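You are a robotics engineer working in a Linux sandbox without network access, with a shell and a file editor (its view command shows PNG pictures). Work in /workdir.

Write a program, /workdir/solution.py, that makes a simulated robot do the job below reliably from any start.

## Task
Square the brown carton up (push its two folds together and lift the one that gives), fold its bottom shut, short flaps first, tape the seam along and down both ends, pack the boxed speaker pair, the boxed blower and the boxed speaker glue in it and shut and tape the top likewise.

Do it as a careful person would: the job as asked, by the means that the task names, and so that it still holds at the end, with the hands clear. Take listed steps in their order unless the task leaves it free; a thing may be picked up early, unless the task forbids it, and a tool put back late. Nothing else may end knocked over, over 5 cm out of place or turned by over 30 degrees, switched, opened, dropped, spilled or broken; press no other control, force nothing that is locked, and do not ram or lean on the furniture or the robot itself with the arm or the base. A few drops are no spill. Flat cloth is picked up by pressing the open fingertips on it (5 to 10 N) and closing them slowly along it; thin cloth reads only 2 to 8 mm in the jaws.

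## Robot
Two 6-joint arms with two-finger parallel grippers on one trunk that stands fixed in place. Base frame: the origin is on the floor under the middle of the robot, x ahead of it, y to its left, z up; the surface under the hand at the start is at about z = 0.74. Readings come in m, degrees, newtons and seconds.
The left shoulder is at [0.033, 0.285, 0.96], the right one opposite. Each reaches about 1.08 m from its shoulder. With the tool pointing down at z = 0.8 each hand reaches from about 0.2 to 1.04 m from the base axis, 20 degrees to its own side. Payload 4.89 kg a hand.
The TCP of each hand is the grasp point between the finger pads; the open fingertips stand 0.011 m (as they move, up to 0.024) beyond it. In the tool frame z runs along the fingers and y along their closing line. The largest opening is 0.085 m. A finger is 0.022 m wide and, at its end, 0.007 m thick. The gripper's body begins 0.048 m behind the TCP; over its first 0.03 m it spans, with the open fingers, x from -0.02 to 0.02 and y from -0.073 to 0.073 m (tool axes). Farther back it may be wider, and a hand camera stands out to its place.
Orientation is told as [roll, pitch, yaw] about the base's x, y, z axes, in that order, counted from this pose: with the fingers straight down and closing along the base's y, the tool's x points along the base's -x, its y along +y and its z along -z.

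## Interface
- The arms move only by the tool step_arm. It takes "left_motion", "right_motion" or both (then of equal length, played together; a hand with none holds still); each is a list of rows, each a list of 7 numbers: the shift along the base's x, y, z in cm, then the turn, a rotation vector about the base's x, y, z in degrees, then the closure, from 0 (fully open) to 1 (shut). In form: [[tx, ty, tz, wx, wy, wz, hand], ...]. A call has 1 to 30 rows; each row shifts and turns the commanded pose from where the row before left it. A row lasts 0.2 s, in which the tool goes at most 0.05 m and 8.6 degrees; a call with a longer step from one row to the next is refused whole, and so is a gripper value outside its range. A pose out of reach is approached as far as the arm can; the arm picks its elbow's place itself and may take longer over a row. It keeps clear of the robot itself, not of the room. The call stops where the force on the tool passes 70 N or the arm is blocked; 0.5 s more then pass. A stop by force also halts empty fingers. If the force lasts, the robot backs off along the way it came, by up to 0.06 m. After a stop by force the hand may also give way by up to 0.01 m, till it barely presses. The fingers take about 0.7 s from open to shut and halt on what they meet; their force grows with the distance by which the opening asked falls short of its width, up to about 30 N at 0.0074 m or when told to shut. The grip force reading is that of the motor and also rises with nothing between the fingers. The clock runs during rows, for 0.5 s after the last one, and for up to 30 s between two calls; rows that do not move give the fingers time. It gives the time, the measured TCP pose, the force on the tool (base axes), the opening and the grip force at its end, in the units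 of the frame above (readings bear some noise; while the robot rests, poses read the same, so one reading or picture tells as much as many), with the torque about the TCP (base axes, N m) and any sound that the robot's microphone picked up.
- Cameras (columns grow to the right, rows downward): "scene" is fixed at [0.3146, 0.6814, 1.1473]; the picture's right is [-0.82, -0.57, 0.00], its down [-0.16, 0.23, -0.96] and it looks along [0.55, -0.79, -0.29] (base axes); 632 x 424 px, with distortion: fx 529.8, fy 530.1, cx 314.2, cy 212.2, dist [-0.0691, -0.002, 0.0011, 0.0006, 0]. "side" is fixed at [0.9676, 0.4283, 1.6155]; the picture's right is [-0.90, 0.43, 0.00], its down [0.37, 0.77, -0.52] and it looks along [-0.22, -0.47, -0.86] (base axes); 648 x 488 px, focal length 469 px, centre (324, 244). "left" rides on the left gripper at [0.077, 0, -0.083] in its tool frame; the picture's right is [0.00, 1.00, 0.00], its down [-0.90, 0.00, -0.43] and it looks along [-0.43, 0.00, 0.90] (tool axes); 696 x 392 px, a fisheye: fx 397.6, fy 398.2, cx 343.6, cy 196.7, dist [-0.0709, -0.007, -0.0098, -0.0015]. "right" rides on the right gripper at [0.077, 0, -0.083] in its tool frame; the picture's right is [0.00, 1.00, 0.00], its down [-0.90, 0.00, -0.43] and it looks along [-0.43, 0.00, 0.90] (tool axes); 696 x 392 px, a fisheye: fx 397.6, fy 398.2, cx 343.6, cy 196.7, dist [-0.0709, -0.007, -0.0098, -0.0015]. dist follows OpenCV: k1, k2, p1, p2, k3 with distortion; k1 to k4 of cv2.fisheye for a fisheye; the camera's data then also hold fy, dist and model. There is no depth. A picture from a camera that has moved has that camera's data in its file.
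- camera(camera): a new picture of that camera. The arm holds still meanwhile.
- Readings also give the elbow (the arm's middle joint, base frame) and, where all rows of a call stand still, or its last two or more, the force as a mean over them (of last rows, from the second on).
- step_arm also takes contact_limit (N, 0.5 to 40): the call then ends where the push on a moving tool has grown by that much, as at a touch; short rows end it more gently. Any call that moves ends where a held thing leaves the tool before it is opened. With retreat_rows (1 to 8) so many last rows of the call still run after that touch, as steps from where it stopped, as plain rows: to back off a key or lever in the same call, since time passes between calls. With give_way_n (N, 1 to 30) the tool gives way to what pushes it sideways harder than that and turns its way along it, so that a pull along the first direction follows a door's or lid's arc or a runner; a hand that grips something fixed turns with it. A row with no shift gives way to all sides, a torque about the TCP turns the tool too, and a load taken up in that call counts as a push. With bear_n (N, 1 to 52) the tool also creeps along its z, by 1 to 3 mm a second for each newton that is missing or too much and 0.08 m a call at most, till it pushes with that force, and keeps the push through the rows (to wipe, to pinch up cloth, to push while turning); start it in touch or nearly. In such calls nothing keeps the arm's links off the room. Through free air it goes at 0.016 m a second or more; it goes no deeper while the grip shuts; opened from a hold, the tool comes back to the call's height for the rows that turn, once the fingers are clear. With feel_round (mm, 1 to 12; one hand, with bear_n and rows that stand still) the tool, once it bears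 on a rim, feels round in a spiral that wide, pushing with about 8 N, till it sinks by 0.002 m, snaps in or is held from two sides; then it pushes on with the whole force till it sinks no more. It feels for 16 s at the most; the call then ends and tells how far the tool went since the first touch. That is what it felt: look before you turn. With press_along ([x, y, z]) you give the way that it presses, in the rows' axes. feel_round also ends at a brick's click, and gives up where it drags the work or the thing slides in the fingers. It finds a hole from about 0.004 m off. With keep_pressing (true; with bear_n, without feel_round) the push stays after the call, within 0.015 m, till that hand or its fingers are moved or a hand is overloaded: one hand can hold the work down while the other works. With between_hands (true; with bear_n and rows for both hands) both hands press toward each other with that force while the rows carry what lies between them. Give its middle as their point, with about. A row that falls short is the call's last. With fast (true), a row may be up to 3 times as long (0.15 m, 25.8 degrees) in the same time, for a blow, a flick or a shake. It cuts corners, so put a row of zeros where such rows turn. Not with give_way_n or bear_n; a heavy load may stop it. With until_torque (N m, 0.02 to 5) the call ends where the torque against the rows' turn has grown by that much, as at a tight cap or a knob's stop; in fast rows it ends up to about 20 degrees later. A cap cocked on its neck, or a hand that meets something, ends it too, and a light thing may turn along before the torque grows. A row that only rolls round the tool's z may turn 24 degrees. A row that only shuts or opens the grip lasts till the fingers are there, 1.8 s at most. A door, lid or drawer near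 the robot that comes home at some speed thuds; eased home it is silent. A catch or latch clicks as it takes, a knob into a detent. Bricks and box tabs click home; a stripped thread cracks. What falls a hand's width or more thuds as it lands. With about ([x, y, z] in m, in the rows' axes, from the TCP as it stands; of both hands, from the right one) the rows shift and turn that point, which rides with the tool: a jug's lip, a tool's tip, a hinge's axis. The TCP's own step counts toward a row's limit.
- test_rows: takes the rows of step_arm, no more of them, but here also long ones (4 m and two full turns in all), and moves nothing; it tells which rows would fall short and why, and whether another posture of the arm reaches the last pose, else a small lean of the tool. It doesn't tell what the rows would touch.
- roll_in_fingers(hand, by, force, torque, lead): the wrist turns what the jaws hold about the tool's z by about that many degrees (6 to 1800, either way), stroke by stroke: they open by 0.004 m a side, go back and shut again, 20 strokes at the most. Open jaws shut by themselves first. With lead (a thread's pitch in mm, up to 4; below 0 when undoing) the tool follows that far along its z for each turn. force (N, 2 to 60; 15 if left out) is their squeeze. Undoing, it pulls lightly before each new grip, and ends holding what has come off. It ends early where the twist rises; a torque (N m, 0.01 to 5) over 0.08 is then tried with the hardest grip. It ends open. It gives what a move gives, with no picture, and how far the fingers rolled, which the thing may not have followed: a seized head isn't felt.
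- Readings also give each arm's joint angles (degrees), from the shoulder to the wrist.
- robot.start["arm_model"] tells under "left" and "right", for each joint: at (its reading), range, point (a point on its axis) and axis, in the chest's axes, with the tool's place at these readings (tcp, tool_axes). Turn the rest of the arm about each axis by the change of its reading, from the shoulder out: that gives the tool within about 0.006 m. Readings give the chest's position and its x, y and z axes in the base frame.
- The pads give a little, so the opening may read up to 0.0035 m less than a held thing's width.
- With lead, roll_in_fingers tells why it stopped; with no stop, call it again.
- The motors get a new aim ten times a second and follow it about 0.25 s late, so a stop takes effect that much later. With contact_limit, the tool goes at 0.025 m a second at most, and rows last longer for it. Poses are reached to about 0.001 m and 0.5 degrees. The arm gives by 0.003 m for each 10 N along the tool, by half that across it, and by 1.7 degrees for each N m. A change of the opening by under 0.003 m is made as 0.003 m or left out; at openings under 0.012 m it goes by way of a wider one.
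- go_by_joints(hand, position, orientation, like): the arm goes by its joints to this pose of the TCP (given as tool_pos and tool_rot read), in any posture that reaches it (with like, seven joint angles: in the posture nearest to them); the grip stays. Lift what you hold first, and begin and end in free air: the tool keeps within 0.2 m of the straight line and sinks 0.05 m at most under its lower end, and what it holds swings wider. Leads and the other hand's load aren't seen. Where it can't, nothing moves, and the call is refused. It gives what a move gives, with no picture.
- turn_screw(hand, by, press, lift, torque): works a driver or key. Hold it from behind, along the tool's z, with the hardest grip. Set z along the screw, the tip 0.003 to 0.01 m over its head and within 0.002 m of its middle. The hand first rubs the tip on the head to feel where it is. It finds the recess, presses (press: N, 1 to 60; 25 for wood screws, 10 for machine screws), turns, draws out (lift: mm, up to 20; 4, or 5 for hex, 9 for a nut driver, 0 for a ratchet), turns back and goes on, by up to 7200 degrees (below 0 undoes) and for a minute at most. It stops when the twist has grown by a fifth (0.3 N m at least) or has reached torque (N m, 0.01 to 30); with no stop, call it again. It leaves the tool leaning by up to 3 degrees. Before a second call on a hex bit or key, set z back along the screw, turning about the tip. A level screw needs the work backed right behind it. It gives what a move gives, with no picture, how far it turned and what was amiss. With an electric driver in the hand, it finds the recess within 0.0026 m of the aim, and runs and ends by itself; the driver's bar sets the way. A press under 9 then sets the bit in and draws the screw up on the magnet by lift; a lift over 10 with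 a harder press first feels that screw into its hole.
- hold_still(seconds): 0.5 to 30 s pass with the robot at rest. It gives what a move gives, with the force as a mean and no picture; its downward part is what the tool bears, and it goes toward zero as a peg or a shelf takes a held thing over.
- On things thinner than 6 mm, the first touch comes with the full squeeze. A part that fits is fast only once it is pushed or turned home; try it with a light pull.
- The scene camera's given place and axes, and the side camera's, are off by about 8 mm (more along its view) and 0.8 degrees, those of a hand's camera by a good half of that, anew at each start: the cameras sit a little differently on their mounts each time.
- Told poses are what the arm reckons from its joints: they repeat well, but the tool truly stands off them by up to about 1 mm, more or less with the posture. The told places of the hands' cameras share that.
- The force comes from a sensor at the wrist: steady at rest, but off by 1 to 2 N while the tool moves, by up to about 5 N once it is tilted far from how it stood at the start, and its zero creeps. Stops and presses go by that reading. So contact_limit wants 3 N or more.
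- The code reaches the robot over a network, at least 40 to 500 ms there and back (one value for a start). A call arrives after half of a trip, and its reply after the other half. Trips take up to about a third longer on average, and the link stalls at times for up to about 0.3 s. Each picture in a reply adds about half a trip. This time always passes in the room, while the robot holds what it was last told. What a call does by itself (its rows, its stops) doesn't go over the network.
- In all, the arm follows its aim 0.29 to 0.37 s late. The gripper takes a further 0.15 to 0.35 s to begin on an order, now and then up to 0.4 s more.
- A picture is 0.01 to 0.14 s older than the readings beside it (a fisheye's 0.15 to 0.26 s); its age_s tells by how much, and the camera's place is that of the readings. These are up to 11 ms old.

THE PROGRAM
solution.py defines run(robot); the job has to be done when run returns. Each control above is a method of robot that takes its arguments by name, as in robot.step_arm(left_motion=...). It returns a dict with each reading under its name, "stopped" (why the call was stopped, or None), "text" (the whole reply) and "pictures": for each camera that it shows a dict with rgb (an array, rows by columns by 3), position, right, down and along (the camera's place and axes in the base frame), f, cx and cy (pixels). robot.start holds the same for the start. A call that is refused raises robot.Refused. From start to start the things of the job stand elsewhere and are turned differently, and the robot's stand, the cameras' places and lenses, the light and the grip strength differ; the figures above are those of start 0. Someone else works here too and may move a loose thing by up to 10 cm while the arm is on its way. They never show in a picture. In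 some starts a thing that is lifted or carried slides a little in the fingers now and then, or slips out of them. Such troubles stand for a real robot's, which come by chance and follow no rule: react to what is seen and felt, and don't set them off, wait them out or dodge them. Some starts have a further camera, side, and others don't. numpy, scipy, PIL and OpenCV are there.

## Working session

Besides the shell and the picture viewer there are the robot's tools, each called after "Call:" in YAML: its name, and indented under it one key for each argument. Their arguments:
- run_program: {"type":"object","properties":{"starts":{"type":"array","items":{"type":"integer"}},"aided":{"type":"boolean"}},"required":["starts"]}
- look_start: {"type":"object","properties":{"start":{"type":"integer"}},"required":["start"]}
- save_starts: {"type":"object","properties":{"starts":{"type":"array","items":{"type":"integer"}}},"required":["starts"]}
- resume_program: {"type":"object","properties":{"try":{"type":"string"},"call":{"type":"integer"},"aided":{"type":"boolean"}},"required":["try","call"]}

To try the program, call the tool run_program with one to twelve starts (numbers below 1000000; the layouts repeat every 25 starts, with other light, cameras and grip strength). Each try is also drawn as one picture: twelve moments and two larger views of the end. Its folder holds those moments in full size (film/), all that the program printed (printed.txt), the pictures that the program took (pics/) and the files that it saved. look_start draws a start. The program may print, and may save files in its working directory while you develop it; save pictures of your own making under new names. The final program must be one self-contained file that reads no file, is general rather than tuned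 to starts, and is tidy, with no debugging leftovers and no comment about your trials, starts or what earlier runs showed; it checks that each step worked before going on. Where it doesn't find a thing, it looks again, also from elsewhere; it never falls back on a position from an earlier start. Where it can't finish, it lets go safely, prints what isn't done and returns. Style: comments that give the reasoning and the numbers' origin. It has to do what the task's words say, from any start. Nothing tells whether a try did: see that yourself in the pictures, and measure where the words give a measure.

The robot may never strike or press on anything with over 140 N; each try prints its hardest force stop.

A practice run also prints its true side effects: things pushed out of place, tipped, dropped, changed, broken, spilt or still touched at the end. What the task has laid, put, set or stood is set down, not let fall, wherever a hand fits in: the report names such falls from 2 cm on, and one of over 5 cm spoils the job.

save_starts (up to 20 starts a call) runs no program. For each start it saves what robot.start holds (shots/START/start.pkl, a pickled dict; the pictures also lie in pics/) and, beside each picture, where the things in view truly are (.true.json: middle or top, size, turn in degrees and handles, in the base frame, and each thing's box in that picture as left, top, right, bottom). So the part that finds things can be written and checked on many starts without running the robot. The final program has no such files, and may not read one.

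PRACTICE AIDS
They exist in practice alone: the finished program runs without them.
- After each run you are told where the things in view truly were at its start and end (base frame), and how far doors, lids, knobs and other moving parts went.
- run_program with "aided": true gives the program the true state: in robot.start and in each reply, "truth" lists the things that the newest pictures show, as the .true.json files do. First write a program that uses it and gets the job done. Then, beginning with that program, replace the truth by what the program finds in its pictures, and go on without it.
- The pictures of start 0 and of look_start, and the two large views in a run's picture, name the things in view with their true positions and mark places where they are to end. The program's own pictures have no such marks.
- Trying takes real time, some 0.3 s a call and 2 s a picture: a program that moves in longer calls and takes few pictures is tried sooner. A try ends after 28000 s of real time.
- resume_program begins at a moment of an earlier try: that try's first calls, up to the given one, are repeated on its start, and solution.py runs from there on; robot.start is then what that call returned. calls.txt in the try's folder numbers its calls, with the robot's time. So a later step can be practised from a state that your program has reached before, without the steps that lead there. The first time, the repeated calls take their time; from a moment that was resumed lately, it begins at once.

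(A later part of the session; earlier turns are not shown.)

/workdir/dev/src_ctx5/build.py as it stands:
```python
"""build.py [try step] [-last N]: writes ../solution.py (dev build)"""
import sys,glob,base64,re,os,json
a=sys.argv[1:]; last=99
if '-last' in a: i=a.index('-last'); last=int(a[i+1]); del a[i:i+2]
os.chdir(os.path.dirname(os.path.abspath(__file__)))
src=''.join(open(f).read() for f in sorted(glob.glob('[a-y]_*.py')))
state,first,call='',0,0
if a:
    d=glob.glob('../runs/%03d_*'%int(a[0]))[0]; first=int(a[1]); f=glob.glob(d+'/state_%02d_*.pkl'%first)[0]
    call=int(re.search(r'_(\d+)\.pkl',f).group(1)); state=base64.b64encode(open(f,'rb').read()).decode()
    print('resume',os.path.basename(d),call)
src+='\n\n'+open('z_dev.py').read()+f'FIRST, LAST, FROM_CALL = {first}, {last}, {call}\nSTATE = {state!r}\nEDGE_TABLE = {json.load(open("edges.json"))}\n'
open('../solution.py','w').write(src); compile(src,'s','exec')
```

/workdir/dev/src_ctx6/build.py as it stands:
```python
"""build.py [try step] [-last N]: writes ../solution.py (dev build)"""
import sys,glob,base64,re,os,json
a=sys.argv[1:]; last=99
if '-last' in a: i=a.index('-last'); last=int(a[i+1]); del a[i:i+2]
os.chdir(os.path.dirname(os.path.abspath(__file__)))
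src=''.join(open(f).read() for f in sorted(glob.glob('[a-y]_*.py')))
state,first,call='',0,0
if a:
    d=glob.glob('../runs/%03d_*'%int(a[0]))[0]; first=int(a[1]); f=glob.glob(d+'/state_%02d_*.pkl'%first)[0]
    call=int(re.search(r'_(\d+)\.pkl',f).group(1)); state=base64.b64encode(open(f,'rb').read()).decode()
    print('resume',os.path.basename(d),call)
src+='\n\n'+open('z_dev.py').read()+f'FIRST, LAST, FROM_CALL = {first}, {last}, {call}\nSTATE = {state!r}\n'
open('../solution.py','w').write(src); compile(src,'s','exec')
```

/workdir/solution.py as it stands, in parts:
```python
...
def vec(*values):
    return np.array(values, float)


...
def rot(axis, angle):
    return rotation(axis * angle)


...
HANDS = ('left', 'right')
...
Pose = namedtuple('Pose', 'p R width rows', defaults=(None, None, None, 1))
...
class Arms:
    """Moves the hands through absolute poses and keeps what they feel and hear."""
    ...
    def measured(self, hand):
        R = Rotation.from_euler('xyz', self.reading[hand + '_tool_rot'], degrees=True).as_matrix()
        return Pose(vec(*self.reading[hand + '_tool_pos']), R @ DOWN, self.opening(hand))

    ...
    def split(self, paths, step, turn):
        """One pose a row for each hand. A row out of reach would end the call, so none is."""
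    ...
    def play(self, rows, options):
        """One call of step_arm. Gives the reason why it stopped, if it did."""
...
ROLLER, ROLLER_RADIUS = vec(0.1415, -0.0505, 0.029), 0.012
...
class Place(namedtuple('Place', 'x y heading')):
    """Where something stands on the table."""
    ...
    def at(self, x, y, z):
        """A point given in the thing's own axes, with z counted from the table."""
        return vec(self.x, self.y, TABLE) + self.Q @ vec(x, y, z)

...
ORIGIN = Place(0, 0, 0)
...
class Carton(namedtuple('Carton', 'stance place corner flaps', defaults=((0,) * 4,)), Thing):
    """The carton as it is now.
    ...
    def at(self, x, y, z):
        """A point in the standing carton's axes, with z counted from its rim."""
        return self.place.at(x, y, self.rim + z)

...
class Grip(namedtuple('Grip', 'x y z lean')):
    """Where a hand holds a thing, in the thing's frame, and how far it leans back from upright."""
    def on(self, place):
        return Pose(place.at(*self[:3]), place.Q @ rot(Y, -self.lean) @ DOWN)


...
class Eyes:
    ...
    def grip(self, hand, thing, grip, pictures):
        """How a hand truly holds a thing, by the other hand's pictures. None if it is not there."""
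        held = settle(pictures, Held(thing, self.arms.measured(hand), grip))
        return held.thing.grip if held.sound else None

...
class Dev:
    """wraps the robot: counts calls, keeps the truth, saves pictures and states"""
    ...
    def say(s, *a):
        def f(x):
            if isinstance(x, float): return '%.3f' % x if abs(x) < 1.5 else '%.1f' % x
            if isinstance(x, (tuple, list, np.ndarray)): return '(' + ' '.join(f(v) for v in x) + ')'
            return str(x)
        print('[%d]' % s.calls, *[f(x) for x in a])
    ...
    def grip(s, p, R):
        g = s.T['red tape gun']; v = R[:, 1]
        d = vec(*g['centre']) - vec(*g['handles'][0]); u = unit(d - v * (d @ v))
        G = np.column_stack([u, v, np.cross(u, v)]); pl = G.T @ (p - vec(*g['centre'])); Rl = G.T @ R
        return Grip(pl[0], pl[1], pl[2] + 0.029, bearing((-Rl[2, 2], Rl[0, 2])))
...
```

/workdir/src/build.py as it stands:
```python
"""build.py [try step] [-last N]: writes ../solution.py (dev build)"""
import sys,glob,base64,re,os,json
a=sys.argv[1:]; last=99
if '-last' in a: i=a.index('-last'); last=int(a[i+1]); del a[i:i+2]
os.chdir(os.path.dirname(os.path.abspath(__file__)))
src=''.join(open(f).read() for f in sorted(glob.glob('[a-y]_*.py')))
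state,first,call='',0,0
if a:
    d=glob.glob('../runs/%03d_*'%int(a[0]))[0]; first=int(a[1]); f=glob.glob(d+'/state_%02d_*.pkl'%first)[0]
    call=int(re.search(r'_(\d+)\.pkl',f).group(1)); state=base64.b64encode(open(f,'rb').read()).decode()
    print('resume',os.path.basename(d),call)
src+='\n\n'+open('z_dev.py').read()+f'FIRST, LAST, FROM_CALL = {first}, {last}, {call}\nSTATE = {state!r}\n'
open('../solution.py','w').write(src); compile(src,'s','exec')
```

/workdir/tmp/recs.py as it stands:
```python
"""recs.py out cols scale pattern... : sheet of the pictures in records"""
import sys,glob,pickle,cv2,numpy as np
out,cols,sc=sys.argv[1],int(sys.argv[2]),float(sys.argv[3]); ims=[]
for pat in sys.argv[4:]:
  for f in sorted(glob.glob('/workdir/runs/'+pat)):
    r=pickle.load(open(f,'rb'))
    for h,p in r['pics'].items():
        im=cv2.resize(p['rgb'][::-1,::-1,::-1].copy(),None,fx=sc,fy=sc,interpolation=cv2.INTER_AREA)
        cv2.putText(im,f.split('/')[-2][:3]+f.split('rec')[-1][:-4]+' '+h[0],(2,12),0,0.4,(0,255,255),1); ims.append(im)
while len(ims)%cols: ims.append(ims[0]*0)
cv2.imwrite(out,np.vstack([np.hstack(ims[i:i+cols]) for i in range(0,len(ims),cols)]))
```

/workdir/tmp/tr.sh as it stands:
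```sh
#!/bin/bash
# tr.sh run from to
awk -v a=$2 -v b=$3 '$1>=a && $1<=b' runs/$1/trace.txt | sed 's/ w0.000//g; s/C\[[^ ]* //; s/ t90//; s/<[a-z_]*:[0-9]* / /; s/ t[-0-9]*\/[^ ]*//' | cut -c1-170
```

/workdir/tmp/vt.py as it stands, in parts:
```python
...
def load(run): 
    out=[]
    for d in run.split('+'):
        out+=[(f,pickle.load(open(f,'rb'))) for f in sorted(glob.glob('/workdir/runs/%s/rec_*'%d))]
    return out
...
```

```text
[566] 0@0 1@22 2@111 3@150 4@175 5@183 6@215 7@313 8@347 9@429 10@437 11@471 DONE t=1140 C[0.666,-0.133,0.792] y156 t90 a88 b90/90/90/90 t90/90/90/90

start 44: the program ran to its end; ended at 1008 s after 542 calls; force stops 0; side effects: none; picture: runs/052_start44/film.png
truly, at the start (base frame, m): brown carton middle [0.76, -0.247, 0.742], turned -89.0 degrees; boxed speaker pair middle [0.999, 0.068, 0.755], turned 91.0 degrees; brown carton inside top [0.716, -0.248, 0.818], turned -89.0 degrees; boxed blower middle [0.749, 0.135, 0.755], turned 158.0 degrees; boxed speaker glue middle [0.791, -0.047, 0.758], turned -150.0 degrees; brown carton back bottom flap middle [0.673, -0.398, 0.751], turned to 0.0 degrees (shut 90.0, open 0.0); brown carton right bottom flap middle [0.678, -0.434, 0.744], turned to -0.0 degrees (shut 90.0, open 0.0); brown carton front bottom flap middle [0.671, -0.249, 0.742], turned to 0.0 degrees (shut 90.0, open 0.0); brown carton back wall middle [0.762, -0.397, 0.751], turned to 178.0 degrees (shut 90.0, open 0.0); brown carton left bottom flap middle [0.675, -0.213, 0.748], turned to 0.0 degrees (shut 90.0, open 0.0); brown carton left wall middle [0.76, -0.212, 0.748], turned to 2.0 degrees (shut 90.0, open 0.0); brown carton back top flap middle [0.851, -0.396, 0.751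], turned to 0.0 degrees (shut 90.0, open 0.0)
truly, at the end (base frame, m): brown carton middle [0.709, -0.138, 0.792], turned 156.0 degrees; boxed speaker pair middle [0.755, -0.073, 0.762], turned 156.0 degrees; brown carton inside top [0.741, -0.067, 0.748], turned 156.0 degrees; boxed blower middle [0.742, -0.066, 0.792], turned 156.0 degrees; boxed speaker glue middle [0.805, -0.096, 0.795], turned -114.0 degrees; brown carton right top flap middle [0.671, -0.035, 0.838], turned to 92.2 degrees (shut 90.0, open 0.0); brown carton right wall middle [0.636, -0.021, 0.792], turned to 87.5 degrees (shut 90.0, open 0.0); brown carton back top flap middle [0.75, -0.03, 0.843], turned to 90.3 degrees (shut 90.0, open 0.0); brown carton front top flap middle [0.725, -0.103, 0.843], turned to 90.2 degrees (shut 90.0, open 0.0); brown carton back wall middle [0.766, 0.005, 0.792], turned to 92.5 degrees (shut 90.0, open 0.0); brown carton left top flap middle [0.804, -0.097, 0.839], turned to 90.0 degrees (shut 90.0, open 0.0); brown carton back bottom flap middle [0.75, -0.03, 0.742], turned to 90.0 degrees (shut 90.0, open 0.0); brown carton front bottom flap middle [0.725, -0.103, 0.742], turned to 90.0 degrees (shut 90.0, open 0.0); brown carton left wall middle [0.84, -0.111, 0.792], turned to 87.5 degrees (shut 90.0, open 0.0); brown carton left bottom flap middle [0.804, -0.097, 0.745], turned to 89.7 degrees (shut 90.0, open 0.0)
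truly, parts that move: brown carton back bottom flap turns from 90 (shut) to 0 (open) degrees: 0 at the start, -0.1 to 90.5 on the way, 90 at the end; brown carton right bottom flap turns from 90 (shut) to 0 (open) degrees: -0 at the start, -0.3 to 98.1 on the way, 89.7 at the end; brown carton front bottom flap turns from 90 (shut) to 0 (open) degrees: 0 at the start, 0 to 90.3 on the way, 90 at the end; brown carton back wall turns from 90 (shut) to 0 (open) degrees: 178 at the start, 45 to 178 on the way, 92.5 at the end; brown carton left bottom flap turns from 90 (shut) to 0 (open) degrees: 0 at the start, -0.4 to 166.6 on the way, 89.7 at the end; brown carton left wall turns from 90 (shut) to 0 (open) degrees: 2 at the start, 2 to 135 on the way, 87.5 at the end; brown carton back top flap turns from 90 (shut) to 0 (open) degrees: 0 at the start, 0 to 90.4 on the way, 90.3 at the end; brown carton front top flap turns from 90 (shut) to 0 (open) degrees: 0 at the start, 0 to 90.3 on the way, 90.2 at the end
[22] table (0 0.640 0.390) C (0.759 -0.137 0.866) G (0.966 -0.587 -1.8)
[196] grip tape gun (-0.055 -0.018 0.026 40.6) was (-0.054 -0.018 0.028 33) true (-0.055 -0.018 0.026 41.1)
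[260] grip tape gun (-0.056 -0.018 0.025 38.7) was (-0.054 -0.018 0.028 33) true (-0.056 -0.017 0.026 38.8)
[542] 0@0 1@22 2@79 3@118 4@142 5@150 6@185 7@279 8@314 9@396 10@404 11@443 DONE t=1008 C[0.709,-0.138,0.792] y156 t90 a88 b90/90/90/90 t90/90/90/92

start 47: the program ran to its end; ended at 245 s after 150 calls; force stops 0; side effects: none; picture: runs/052_start47/film.png
truly, at the start (base frame, m): brown carton middle [0.845, -0.125, 0.742], turned -90.0 degrees; boxed speaker pair middle [0.694, 0.143, 0.755], turned -72.0 degrees; brown carton inside top [0.8, -0.125, 0.818], turned -90.0 degrees; boxed blower middle [1.044, 0.07, 0.755], turned -53.0 degrees; boxed speaker glue middle [0.785, 0.039, 0.758], turned 177.0 degrees; brown carton back bottom flap middle [0.756, -0.275, 0.751], turned to 0.0 degrees (shut 90.0, open 0.0); brown carton right bottom flap middle [0.76, -0.31, 0.744], turned to -0.0 degrees (shut 90.0, open 0.0); brown carton front bottom flap middle [0.756, -0.125, 0.742], turned to 0.0 degrees (shut 90.0, open 0.0); brown carton back wall middle [0.845, -0.275, 0.751], turned to 178.0 degrees (shut 90.0, open 0.0); brown carton left bottom flap middle [0.76, -0.09, 0.748], turned to 0.0 degrees (shut 90.0, open 0.0); brown carton right wall middle [0.845, -0.31, 0.744], turned to 2.0 degrees (shut 90.0, open 0.0); brown carton left wall middle [0.845, -0.09, 0.748], turned to 2.0 degrees (shut 90.0, open 0.0)
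truly, at the end (base frame, m): brown carton middle [0.489, -0.184, 0.097], turned -61.0 degrees; boxed speaker pair middle [0.73, 0.225, 0.755], turned -72.0 degrees; boxed blower middle [0.926, 0.232, 0.755], turned -53.0 degrees; boxed speaker glue middle [0.842, 0.177, 0.758], turned 177.0 degrees; red tape gun middle [0.859, -0.546, 0.769], turned 10.0 degrees
truly, parts that move: brown carton back bottom flap turns from 90 (shut) to 0 (open) degrees: 0 at the start, 0 to 0 on the way, 0 at the end; brown carton right bottom flap turns from 90 (shut) to 0 (open) degrees: -0 at the start, -0 to -0 on the way, -0 at the end; brown carton front bottom flap turns from 90 (shut) to 0 (open) degrees: 0 at the start, 0 to 0 on the way, 0 at the end; brown carton back wall turns from 90 (shut) to 0 (open) degrees: 178 at the start, 81.4 to 178 on the way, 82.3 at the end; brown carton left bottom flap turns from 90 (shut) to 0 (open) degrees: 0 at the start, 0 to 0 on the way, 0 at the end; brown carton right wall turns from 90 (shut) to 0 (open) degrees: 2 at the start, 2 to 98.6 on the way, 97.7 at the end; brown carton left wall turns from 90 (shut) to 0 (open) degrees: 2 at the start, 2 to 98.6 on the way, 97.7 at the end; brown carton right top flap turns from 90 (shut) to 0 (open) degrees: -0 at the start, -0 to -0 on the way, -0 at the end
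[22] table (0 0.650 0.440) C (0.845 -0.015 -0.083) G (0.859 -0.545 10.4)
[96] at <lambda>:1540 open_up:989 squeeze:332 C[0.751,-0.158,0.742] y-90 t0 a2 b0/-0/0/0 t0/0/0/-0
Trouble: nothing lies between the hands
[150] FAILED the carton is not to be seen (square:1540 work:1489 find2:1728 find:877)
[150] 0@0 1@22 2@79 t=244 C[0.489,-0.184,0.097] y-61 t180 a98 b0/-0/0/0 t0/0/0/-0
```

```bash
cd /workdir && for s in 34 40 39; do grep -B1 "held thing left" runs/052_start$s/trace.txt | grep -A0 -E "tape_seam|carry" | sed 's/C\[.*t[-0-9]*\/[^ ]* //' | cut -c1-200; done; echo; bash tmp/tr.sh 052_start27 83 125 | grep -v shoot | cut -c1-150; sed -n 985,990p runs/052_start27/solution.py
```

```text
207 tape_seam:1303<run_tape:1583 R p[0.874,-0.138,1.086] F[2,-2,-1] w0.000 o[-2,1,8] stopped in row 23 (right hand): the held thing left the tool heard: thud
231 tape_seam:1303<run_tape:1583 R p[0.82,-0.296,1.086] F[0,0,-2] w0.000 o[1,0,9] stopped in row 14 (right hand): the held thing left the tool heard: thud
352 carry:1227<put_back:1242 R p[0.797,-0.485,0.933] F[-1,0,1] w0.000 stopped in row 9 (right hand): the held thing left the tool; heard: thud
--
370 carry:1227<put_back:1242 R p[0.799,-0.483,0.999] F[-2,0,2] w0.000 stopped in row 7 (right hand): the held thing left the tool; heard: thud

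84 open_up:979<<lambda>:1540 L p[0.815,-0.015,0.811] F[0,0,0] R p[0.756,-0.423,0.814] F[0,0,0] y-98 t0 a2 b0/-0/0/0  
85 open_up:981<<lambda>:1540 L p[0.815,-0.015,0.764] F[-1,0,4] R p[0.756,-0.423,0.765] F[0,0,0] y-98 t0 a2 b0/-0/0/0  
86 open_up:984<<lambda>:1540 L p[0.815,-0.021,0.764] F[0,3,5] R p[0.757,-0.415,0.765] F[0,-1,0] y-98 t0 a2 b0/-0/0/0  
87 squeeze:333 L p[0.815,-0.022,0.764] F[1,3,5] R p[0.757,-0.414,0.766] F[0,0,0] y-98 t0 a2 b0/-0/0/0  
88 squeeze:333 L p[0.814,-0.024,0.764] F[1,3,6] R p[0.758,-0.412,0.766] F[0,-1,0] y-98 t0 a2 b0/-0/0/0  
89 squeeze:333 L p[0.814,-0.024,0.764] F[1,6,5] R p[0.758,-0.412,0.766] F[0,-4,2] y-98 t0 a2 b0/-0/0/0  
90 squeeze:333 L p[0.814,-0.025,0.764] F[0,9,5] R p[0.758,-0.412,0.766] F[-2,-7,2] y-98 t0 a2 b0/-0/0/0  
91 squeeze:333 L p[0.814,-0.025,0.764] F[0,9,5] R p[0.758,-0.412,0.766] F[-2,-9,2] y-98 t0 a2 b0/-0/0/0  
92 squeeze:333 L p[0.814,-0.025,0.764] F[1,12,5] R p[0.758,-0.412,0.766] F[-2,-10,2] y-98 t0 a2 b0/-0/0/0  
93 open_up:986<<lambda>:1540 L p[0.751,-0.039,0.764] F[3,10,6] R p[0.75,-0.43,0.766] F[1,-9,0] y-90 t0 a2 b0/-0/0/0  
94 squeeze:333 L p[0.751,-0.039,0.764] F[0,21,8] R p[0.75,-0.429,0.766] F[0,-19,1] y-90 t0 a2 b0/-0/0/0  
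95 squeeze:333 L p[0.751,-0.039,0.764] F[-2,29,8] R p[0.749,-0.429,0.766] F[1,-28,0] y-90 t0 a2 b0/-0/0/0  
96 squeeze:333 L p[0.751,-0.039,0.764] F[-3,36,9] R p[0.75,-0.429,0.766] F[0,-34,0] y-90 t0 a2 b0/-0/0/0  
97 withdraw:255 L p[0.752,-0.039,0.764] F[-1,36,7] w0.013 R p[0.75,-0.429,0.766] F[1,-36,0] w0.013 y-90 t0 a2 b0/-0/0/0  
98 withdraw:260 L p[0.749,-0.053,1.036] F[0,2,0] w0.012 R p[0.749,-0.416,1.04] F[0,-2,-1] w0.012 y-90 t18 a49 b0/-0/0/0  
    gap = arms.squeeze(lambda gap: fingers(place, gap), 0.002, place.Q @ Y, 12, zero)
    arms.both(*[fingers(place.toward(goal, k), gap, 0.002) for k in np.linspace(0, 1, 9)],
              fingers(goal, gap), step=0.012, turn=3)
    # Friction at the fingertip has to raise the fold, so the push must be firm.
    arms.squeeze(lambda gap: fingers(goal, gap), gap, goal.Q @ Y, 42, zero, least=-0.016)
    arms.shift('right', 0.02 * Z, step=0.002)
```

```bash
cd /workdir && python - <<'E'
import pickle,glob,cv2,numpy as np
ims=[]
for s in (34,39,40):
    f=sorted(glob.glob('runs/052_start%d/rec_*'%s))[-1]; r=pickle.load(open(f,'rb')); print(s,r['truth']['red tape gun'])
    im=cv2.imread(sorted(glob.glob('runs/052_start%d/film/*'%s))[-1]); ims.append(cv2.resize(im,(480,340)))
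cv2.imwrite('tmp/s.png',np.hstack(ims))
E
bash tmp/tr.sh 052_start39 348 372 | cut -c1-130 | sed 's/y-19 a87 b90.90.90.91//'; awk '$1>=349 && $1<=353 || $1>=367 && $1<=371' runs/052_start39/calls.txt | tr '\n' ' '
```

```text
34 {'name': 'red tape gun', 'centre': [0.904, -0.33, 0.767], 'size': [0.307, 0.125, 0.058], 'yaw': -120.0, 'tilt': 176, 'foot_top_z': [0.727, 0.808], 'handles': [[0.966, -0.258, 0.761]]}
39 {'name': 'red tape gun', 'centre': [0.855, -0.534, 0.786], 'size': [0.307, 0.125, 0.058], 'yaw': 12.0, 'tilt': 90, 'foot_top_z': [0.706, 0.865], 'handles': [[0.766, -0.553, 0.758]]}
40 {'name': 'red tape gun', 'centre': [0.894, -0.085, 0.769], 'size': [0.307, 0.125, 0.058], 'yaw': -106.0, 'tilt': 0, 'foot_top_z': [0.74, 0.798], 'handles': [[0.903, 0.01, 0.769]]}
348 shoot:838<shoot2:1724 L p[0.711,-0.153,1.138] F[0,2,-1] w0.085 R p[0.661,-0.4,1.017] F[0,1,-3] w0.022   
351 gun_grip:924 L p[0.658,0.149,1.15] F[-1,0,0] w0.085 o[0,1,-3]   
352 carry:1227 R p[0.797,-0.485,0.933] F[-1,0,1]  stopped in row 9 (right hand): the held thing left the tool
353 withdraw:255 L p[0.658,0.149,1.15] F[0,0,0] w0.085 R p[0.797,-0.485,0.933] F[-1,0,2] w0.012   
354 withdraw:260 L p[0.658,0.149,1.19] F[0,0,0] w0.085 R p[0.773,-0.494,1.04] F[-2,0,1] w0.012   
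355 shoot:838<shoot2:1724 R p[0.743,-0.448,1.015] F[1,0,0] w0.085   
358 shoot:838<shoot2:1724 R p[0.728,-0.495,1.016] F[0,0,0] w0.085   
361 take_gun:1260 R p[0.752,-0.538,0.811] F[-1,0,2] w0.048   
362 take_gun:1261 R p[0.779,-0.536,0.769] F[-1,0,2] w0.048   
363 take_gun:1263 R p[0.779,-0.536,0.769] F[-1,0,2] w0.022   
364 take_gun:1267 R p[0.78,-0.536,0.798] F[0,-1,-3] w0.022   
365 take_gun:1268 R p[0.779,-0.536,0.968] F[-1,0,-3] w0.022   
366 shoot:838<shoot2:1724 L p[0.713,-0.152,1.138] F[0,1,-1] w0.085 R p[0.659,-0.4,1.02] F[0,0,-3] w0.022   
369 gun_grip:924 L p[0.659,0.15,1.151] F[0,0,1] w0.085 o[0,0,-3]   
370 carry:1227 R p[0.799,-0.483,0.999] F[-2,0,2]  stopped in row 7 (right hand): the held thing left the tool
371 withdraw:255 L p[0.66,0.15,1.151] F[0,1,0] w0.085 R p[0.799,-0.483,0.999] F[-2,0,2] w0.012   
372 withdraw:260 L p[0.66,0.15,1.191] F[0,1,0] w0.085 R p[0.774,-0.492,1.04] F[-1,0,2] w0.012   
349 683.0 s hold_still 350 683.3 s camera 351 686.2 s step_arm 352 689.0 s step_arm 353 692.1 s step_arm 367 717.7 s hold_still 368 718.0 s camera 369 720.6 s step_arm 370 722.9 s step_arm 371 725.2 s step_arm 
```

View /workdir/tmp/s.png

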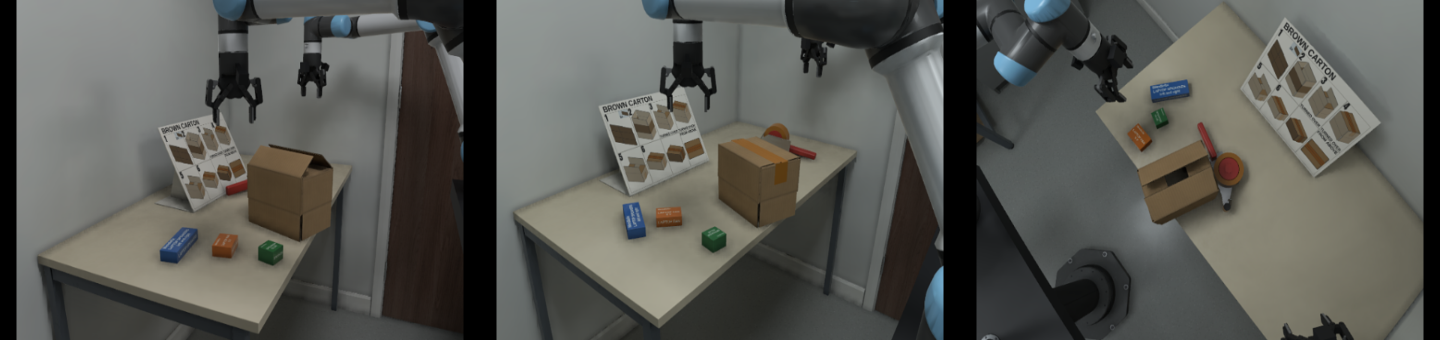

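```bash
cd /workdir && python src/build.py 52 6 >/dev/null; cat >> solution.py <<'E'

def run(robot):
    global DEV
    DEV = Dev(robot, 206); arms = Arms(DEV)
    for h in HANDS: arms.aim[h] = arms.measured(h)
    arms.aim['right'] = arms.aim['right']._replace(width=0.0)
    carton = Carton('upended', Place(0.69, -0.052, -21), 88); Q = carton.Q; grip = Grip(-0.057, -0.017, 0.028, 40.2)
    def gun_at(x, z, tilt, y=0.0):
        axes = Q @ rot(Y, -tilt) @ np.column_stack([-Z, X, -Y])
        return Pose(carton.at(x, y, z) + axes @ (grip[:3] - ROLLER), axes @ grip.on(ORIGIN).R)
    rows = arms.split({'right': [gun_at(0.15, 0.0, -5, -0.16), gun_at(0.15, -0.03, -5), gun_at(0.145, -0.044, -5)]}, 0.04, 8)['right']
    print(len(rows))
    for i in range(0, len(rows), 3):
        st = arms.play({'right': rows[i:i + 3]}, {})
        DEV.camera(camera='right')
        m = arms.measured('right')
        DEV.say(i + 3, DEV.clock, m.p, 'w', '%.4f' % m.width, arms.reading['right_grasp_force'], 'g in tool', -m.R[2], DEV.grip(*m[:2]), vec(*arms.reading['right_wrist_torque']), (st or '')[:40])
        if st: break
E
grep -c . solution.py; grep "^20[5-7]" runs/052_start34/calls.txt
```

```text
1459
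205 451.9 s step_arm
206 453.3 s step_arm
207 459.5 s step_arm
```

Call:
resume_program:
  try: "052_start34"
  call: 206
  aided: true

```text
start 34: the program ran to its end; ended at 471 s after 14 calls; force stops 0; side effects: spares carton back bottom is still touched; spares carton front bottom is still touched; picture: runs/053_start34/film.png
truly, at the start (base frame, m): brown carton middle [0.842, -0.074, 0.742], turned -116.0 degrees; boxed speaker pair middle [0.95, 0.233, 0.755], turned -80.0 degrees; brown carton inside top [0.802, -0.055, 0.818], turned -116.0 degrees; boxed blower middle [0.799, 0.193, 0.755], turned -79.0 degrees; boxed speaker glue middle [0.652, 0.038, 0.758], turned -104.0 degrees; brown carton right bottom flap middle [0.684, -0.202, 0.744], turned to -0.0 degrees (shut 90.0, open 0.0); brown carton back bottom flap middle [0.696, -0.169, 0.751], turned to 0.0 degrees (shut 90.0, open 0.0); brown carton back wall middle [0.776, -0.209, 0.751], turned to 178.0 degrees (shut 90.0, open 0.0); brown carton back top flap middle [0.855, -0.248, 0.751], turned to 0.0 degrees (shut 90.0, open 0.0); brown carton front bottom flap middle [0.763, -0.035, 0.742], turned to 0.0 degrees (shut 90.0, open 0.0); brown carton left bottom flap middle [0.782, -0.005, 0.748], turned to 0.0 degrees (shut 90.0, open 0.0); brown carton left wall middle [0.858, -0.043, 0.748], turned to 2.0 degrees (shut 90.0, open 0.0); brown carton front top flap middle [0.922, -0.114, 0.742], turned to 0.0 degrees (shut 90.0, open 0.0); brown carton left top flap middle [0.934, -0.081, 0.748], turned to 0.0 degrees (shut 90.0, open 0.0)
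truly, at the end (base frame, m): brown carton middle [0.664, -0.125, 0.866], turned -20.0 degrees; boxed speaker pair middle [0.925, 0.239, 0.755], turned -81.0 degrees; brown carton inside top [0.69, -0.053, 0.911], turned -20.0 degrees; boxed blower middle [0.799, 0.193, 0.755], turned -79.0 degrees; boxed speaker glue middle [0.662, 0.186, 0.758], turned -104.0 degrees; brown carton left bottom flap middle [0.624, -0.029, 0.913], turned to 89.9 degrees (shut 90.0, open 0.0); brown carton front bottom flap middle [0.677, -0.089, 0.92], turned to 85.2 degrees (shut 90.0, open 0.0); brown carton back bottom flap middle [0.71, -0.018, 0.921], turned to 84.8 degrees (shut 90.0, open 0.0); brown carton left wall middle [0.589, -0.014, 0.866], turned to 87.5 degrees (shut 90.0, open 0.0); brown carton back wall middle [0.723, 0.017, 0.866], turned to 92.5 degrees (shut 90.0, open 0.0); brown carton right bottom flap middle [0.763, -0.078, 0.913], turned to 89.6 degrees (shut 90.0, open 0.0); brown carton left top flap middle [0.589, -0.014, 0.781], turned to 0.0 degrees (shut 90.0, open 0.0); brown carton right wall middle [0.798, -0.093, 0.866], turned to 87.5 degrees (shut 90.0, open 0.0); brown carton back top flap middle [0.723, 0.016, 0.778], turned to 1.3 degrees (shut 90.0, open 0.0); brown carton front top flap middle [0.664, -0.124, 0.778], turned to 1.4 degrees (shut 90.0, open 0.0); brown carton right top flap middle [0.798, -0.093, 0.782], turned to -0.0 degrees (shut 90.0, open 0.0)
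truly, parts that move: brown carton right bottom flap turns from 90 (shut) to 0 (open) degrees: -0 at the start, -0.1 to 98.2 on the way, 89.6 at the end; brown carton back bottom flap turns from 90 (shut) to 0 (open) degrees: 0 at the start, -0.9 to 90.3 on the way, 84.8 at the end; brown carton back wall turns from 90 (shut) to 0 (open) degrees: 178 at the start, 45 to 178 on the way, 92.5 at the end; brown carton back top flap turns from 90 (shut) to 0 (open) degrees: 0 at the start, -0.1 to 2.6 on the way, 1.3 at the end; brown carton front bottom flap turns from 90 (shut) to 0 (open) degrees: 0 at the start, -1.5 to 90.3 on the way, 85.2 at the end; brown carton left bottom flap turns from 90 (shut) to 0 (open) degrees: 0 at the start, -0.4 to 162.3 on the way, 89.9 at the end; brown carton left wall turns from 90 (shut) to 0 (open) degrees: 2 at the start, 2 to 135 on the way, 87.5 at the end; brown carton front top flap turns from 90 (shut) to 0 (open) degrees: 0 at the start, 0 to 1.4 on the way, 1.4 at the end
25
[208] 3 455.1 (0.685 -0.380 1.034) w 0.0220 26.2 g in tool (0.402 -0.259 0.878) (-0.055 -0.017 0.026 39.7) (0.130 0.330 0.020) 
[210] 6 457.5 (0.710 -0.360 1.049) w 0.0220 26.1 g in tool (0.201 -0.449 0.870) (-0.055 -0.018 0.026 40.1) (0.220 0.400 0.050) 
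[212] 9 459.9 (0.735 -0.340 1.063) w 0.0220 26.1 g in tool (-0.075 -0.524 0.848) (-0.056 -0.018 0.026 40.1) (0.280 0.570 0.140) 
[214] 12 462.4 (0.760 -0.319 1.077) w 0.0220 25.8 g in tool (-0.352 -0.475 0.807) (-0.056 -0.018 0.026 39.9) (0.450 0.310 0.090) 
[216] 15 464.7 (0.785 -0.299 1.092) w 0.0220 25.9 g in tool (-0.596 -0.297 0.746) (-0.055 -0.018 0.026 40.2) (0.440 0.250 0.080) 
[218] 18 467.1 (0.811 -0.279 1.107) w 0.0220 25.8 g in tool (-0.737 -0.024 0.675) (-0.057 -0.018 0.025 40.5) (0.330 0.170 0.070) 
[220] 21 470.1 (0.842 -0.213 1.100) w 0.0000 20.9 g in tool (-0.763 0.083 0.641) (-0.265 -0.135 0.079 37.5) (0.390 0.140 0.170) stopped in row 3 (right hand): the held
```

```bash
cd /workdir && sed -i "s/gun_at(0.145, -0.044, -5)\]}, 0.04, 8)/gun_at(0.145, -0.044, -5)]}, 0.01, 8)/; s/        DEV.say(i + 3, DEV.clock, m.p, 'w', .*/        if i > 16: DEV.say(i + 3, DEV.clock, m.p, 'w', '%.4f' % m.width, DEV.grip(*m[:2]), arms.force('right'), (st or '')[:40])/" solution.py
```

```text
(no output)
```

Call:
resume_program:
  try: "052_start34"
  call: 206
  aided: true

```text
start 34: the program ran to its end; ended at 487 s after 28 calls; force stops 0; side effects: spares carton back bottom is still touched; spares carton front bottom is still touched; spares gun is still touched; picture: runs/054_start34/film.png
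truly, at the start (base frame, m): brown carton middle [0.842, -0.074, 0.742], turned -116.0 degrees; boxed speaker pair middle [0.95, 0.233, 0.755], turned -80.0 degrees; brown carton inside top [0.802, -0.055, 0.818], turned -116.0 degrees; boxed blower middle [0.799, 0.193, 0.755], turned -79.0 degrees; boxed speaker glue middle [0.652, 0.038, 0.758], turned -104.0 degrees; brown carton right bottom flap middle [0.684, -0.202, 0.744], turned to -0.0 degrees (shut 90.0, open 0.0); brown carton back bottom flap middle [0.696, -0.169, 0.751], turned to 0.0 degrees (shut 90.0, open 0.0); brown carton back wall middle [0.776, -0.209, 0.751], turned to 178.0 degrees (shut 90.0, open 0.0); brown carton back top flap middle [0.855, -0.248, 0.751], turned to 0.0 degrees (shut 90.0, open 0.0); brown carton front bottom flap middle [0.763, -0.035, 0.742], turned to 0.0 degrees (shut 90.0, open 0.0); brown carton left bottom flap middle [0.782, -0.005, 0.748], turned to 0.0 degrees (shut 90.0, open 0.0); brown carton left wall middle [0.858, -0.043, 0.748], turned to 2.0 degrees (shut 90.0, open 0.0); brown carton front top flap middle [0.922, -0.114, 0.742], turned to 0.0 degrees (shut 90.0, open 0.0); brown carton left top flap middle [0.934, -0.081, 0.748], turned to 0.0 degrees (shut 90.0, open 0.0)
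truly, at the end (base frame, m): brown carton middle [0.664, -0.124, 0.866], turned -20.0 degrees; boxed speaker pair middle [0.925, 0.239, 0.755], turned -81.0 degrees; brown carton inside top [0.691, -0.052, 0.911], turned -20.0 degrees; boxed blower middle [0.799, 0.193, 0.755], turned -79.0 degrees; boxed speaker glue middle [0.662, 0.186, 0.758], turned -104.0 degrees; brown carton left bottom flap middle [0.624, -0.029, 0.913], turned to 90.0 degrees (shut 90.0, open 0.0); brown carton front bottom flap middle [0.677, -0.089, 0.917], turned to 90.3 degrees (shut 90.0, open 0.0); brown carton back bottom flap middle [0.71, -0.018, 0.917], turned to 90.3 degrees (shut 90.0, open 0.0); red tape gun middle [0.885, -0.127, 1.011], turned 158.0 degrees; brown carton left wall middle [0.589, -0.015, 0.866], turned to 87.5 degrees (shut 90.0, open 0.0); brown carton back wall middle [0.723, 0.017, 0.866], turned to 92.5 degrees (shut 90.0, open 0.0); brown carton right bottom flap middle [0.763, -0.078, 0.913], turned to 90.0 degrees (shut 90.0, open 0.0); brown carton left top flap middle [0.589, -0.015, 0.781], turned to 0.0 degrees (shut 90.0, open 0.0); brown carton right wall middle [0.799, -0.092, 0.866], turned to 87.5 degrees (shut 90.0, open 0.0); brown carton back top flap middle [0.723, 0.017, 0.778], turned to 1.4 degrees (shut 90.0, open 0.0); brown carton front top flap middle [0.664, -0.124, 0.778], turned to 1.3 degrees (shut 90.0, open 0.0)
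truly, parts that move: brown carton right bottom flap turns from 90 (shut) to 0 (open) degrees: -0 at the start, -0 to 90 on the way, 90 at the end; brown carton back bottom flap turns from 90 (shut) to 0 (open) degrees: 0 at the start, 0 to 90.3 on the way, 90.3 at the end; brown carton back wall turns from 90 (shut) to 0 (open) degrees: 178 at the start, 92.5 to 178 on the way, 92.5 at the end; brown carton back top flap turns from 90 (shut) to 0 (open) degrees: 0 at the start, 0 to 1.6 on the way, 1.4 at the end; brown carton front bottom flap turns from 90 (shut) to 0 (open) degrees: 0 at the start, 0 to 90.3 on the way, 90.3 at the end; brown carton left bottom flap turns from 90 (shut) to 0 (open) degrees: 0 at the start, 0 to 90 on the way, 90 at the end; brown carton left wall turns from 90 (shut) to 0 (open) degrees: 2 at the start, 2 to 87.5 on the way, 87.5 at the end; brown carton front top flap turns from 90 (shut) to 0 (open) degrees: 0 at the start, 0 to 1.3 on the way, 1.3 at the end
42
[220] 21 469.5 (0.807 -0.282 1.104) w 0.0220 (-0.055 -0.017 0.026 40.1) (1.5 -1.300 -5.0) 
[222] 24 471.9 (0.824 -0.263 1.111) w 0.0220 (-0.057 -0.018 0.026 39.7) (1.5 -2.0 -5.5) 
[224] 27 474.5 (0.835 -0.236 1.105) w 0.0220 (-0.056 -0.018 0.026 40.3) (1.7 -0.900 -4.8) 
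[226] 30 476.9 (0.845 -0.209 1.099) w 0.0220 (-0.055 -0.018 0.026 39.7) (1.000 -1.300 -5.8) 
[228] 33 479.5 (0.855 -0.183 1.094) w 0.0220 (-0.056 -0.018 0.026 40.3) (1.300 -1.100 -5.6) 
[230] 36 481.9 (0.865 -0.156 1.089) w 0.0220 (-0.056 -0.018 0.026 39.7) (1.000 -0.700 -4.7) 
[232] 39 484.3 (0.876 -0.130 1.084) w 0.0220 (-0.057 -0.017 0.026 40.3) (2.0 -1.200 -5.3) 
[234] 42 486.6 (0.874 -0.120 1.068) w 0.0220 (-0.056 -0.017 0.026 40.3) (1.100 -0.600 -5.5)
```

```bash
cd /workdir && ls runs/052_start40/rec_02[3-5]* runs/052_start34/rec_02[0-2]* runs/052_start39/rec_03[7-9]* | xargs -n1 basename | tr '\n' ' '; python tmp/recs.py tmp/s.png 3 0.62 '052_start40/rec_024[0-4]*' '052_start34/rec_02[12][06]*' '052_start39/rec_037[6-9]*' '052_start39/rec_038[0-1]*'; python - <<'E'
import pickle
s=pickle.load(open('/workdir/shots/0/start.pkl','rb'))
m=s['arm_model']['right']; print([ (j['range']) for j in (m['joints'] if 'joints' in m else m)] if 'joints' in m else m)
E
```

```text
rec_0213_close_up.pkl rec_0217_overview.pkl rec_0221_overview.pkl rec_0225_overview.pkl rec_0229_overview.pkl rec_0375_close_up.pkl rec_0379_overview.pkl rec_0383_overview.pkl rec_0387_overview.pkl rec_0391_overview.pkl rec_0395_overview.pkl rec_0399_overview.pkl rec_0236_close_up.pkl rec_0239_close_up.pkl rec_0243_overview.pkl rec_0247_overview.pkl rec_0251_overview.pkl rec_0255_overview.pkl rec_0259_overview.pkl {'at': [-4.91, 11.73, 0.0, 96.87, 108.65, 90.03, -4.91], 'range': [[-170.0, 170.0], [-95.0, 112.0], [0.0, 0.0], [2.0, 164.0], [-66.0, 273.0], [-170.0, 170.0], [-175.0, 175.0]], 'point': [[0.06, -0.42, 0.0], [0.0718, -0.2825, 0.0], [0.0718, -0.2825, 0.0], [0.1467, -0.4204, 0.4161], [0.5168, -0.4523, 0.2911], [0.5277, -0.3257, 0.2911], [0.6274, -0.3343, 0.1912]], 'axis': [[0.0, 0.0, 1.0], [0.0857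, 0.9963, 0.0], [0.0, 0.0, 0.0], [0.0857, 0.9963, 0.0], [-0.0857, -0.9963, 0.0], [-0.9963, 0.0857, -0.0009], [0.0008, -0.0005, -1.0]], 'slides': [False, False, False, False, False, False, False], 'tcp': [0.6275, -0.3344, 0.0491], 'tool_axes': [[-1.0, 0.0001, -0.0008], [0.0001, 1.0, -0.0005], [0.0008, -0.0005, -1.0]]}
```

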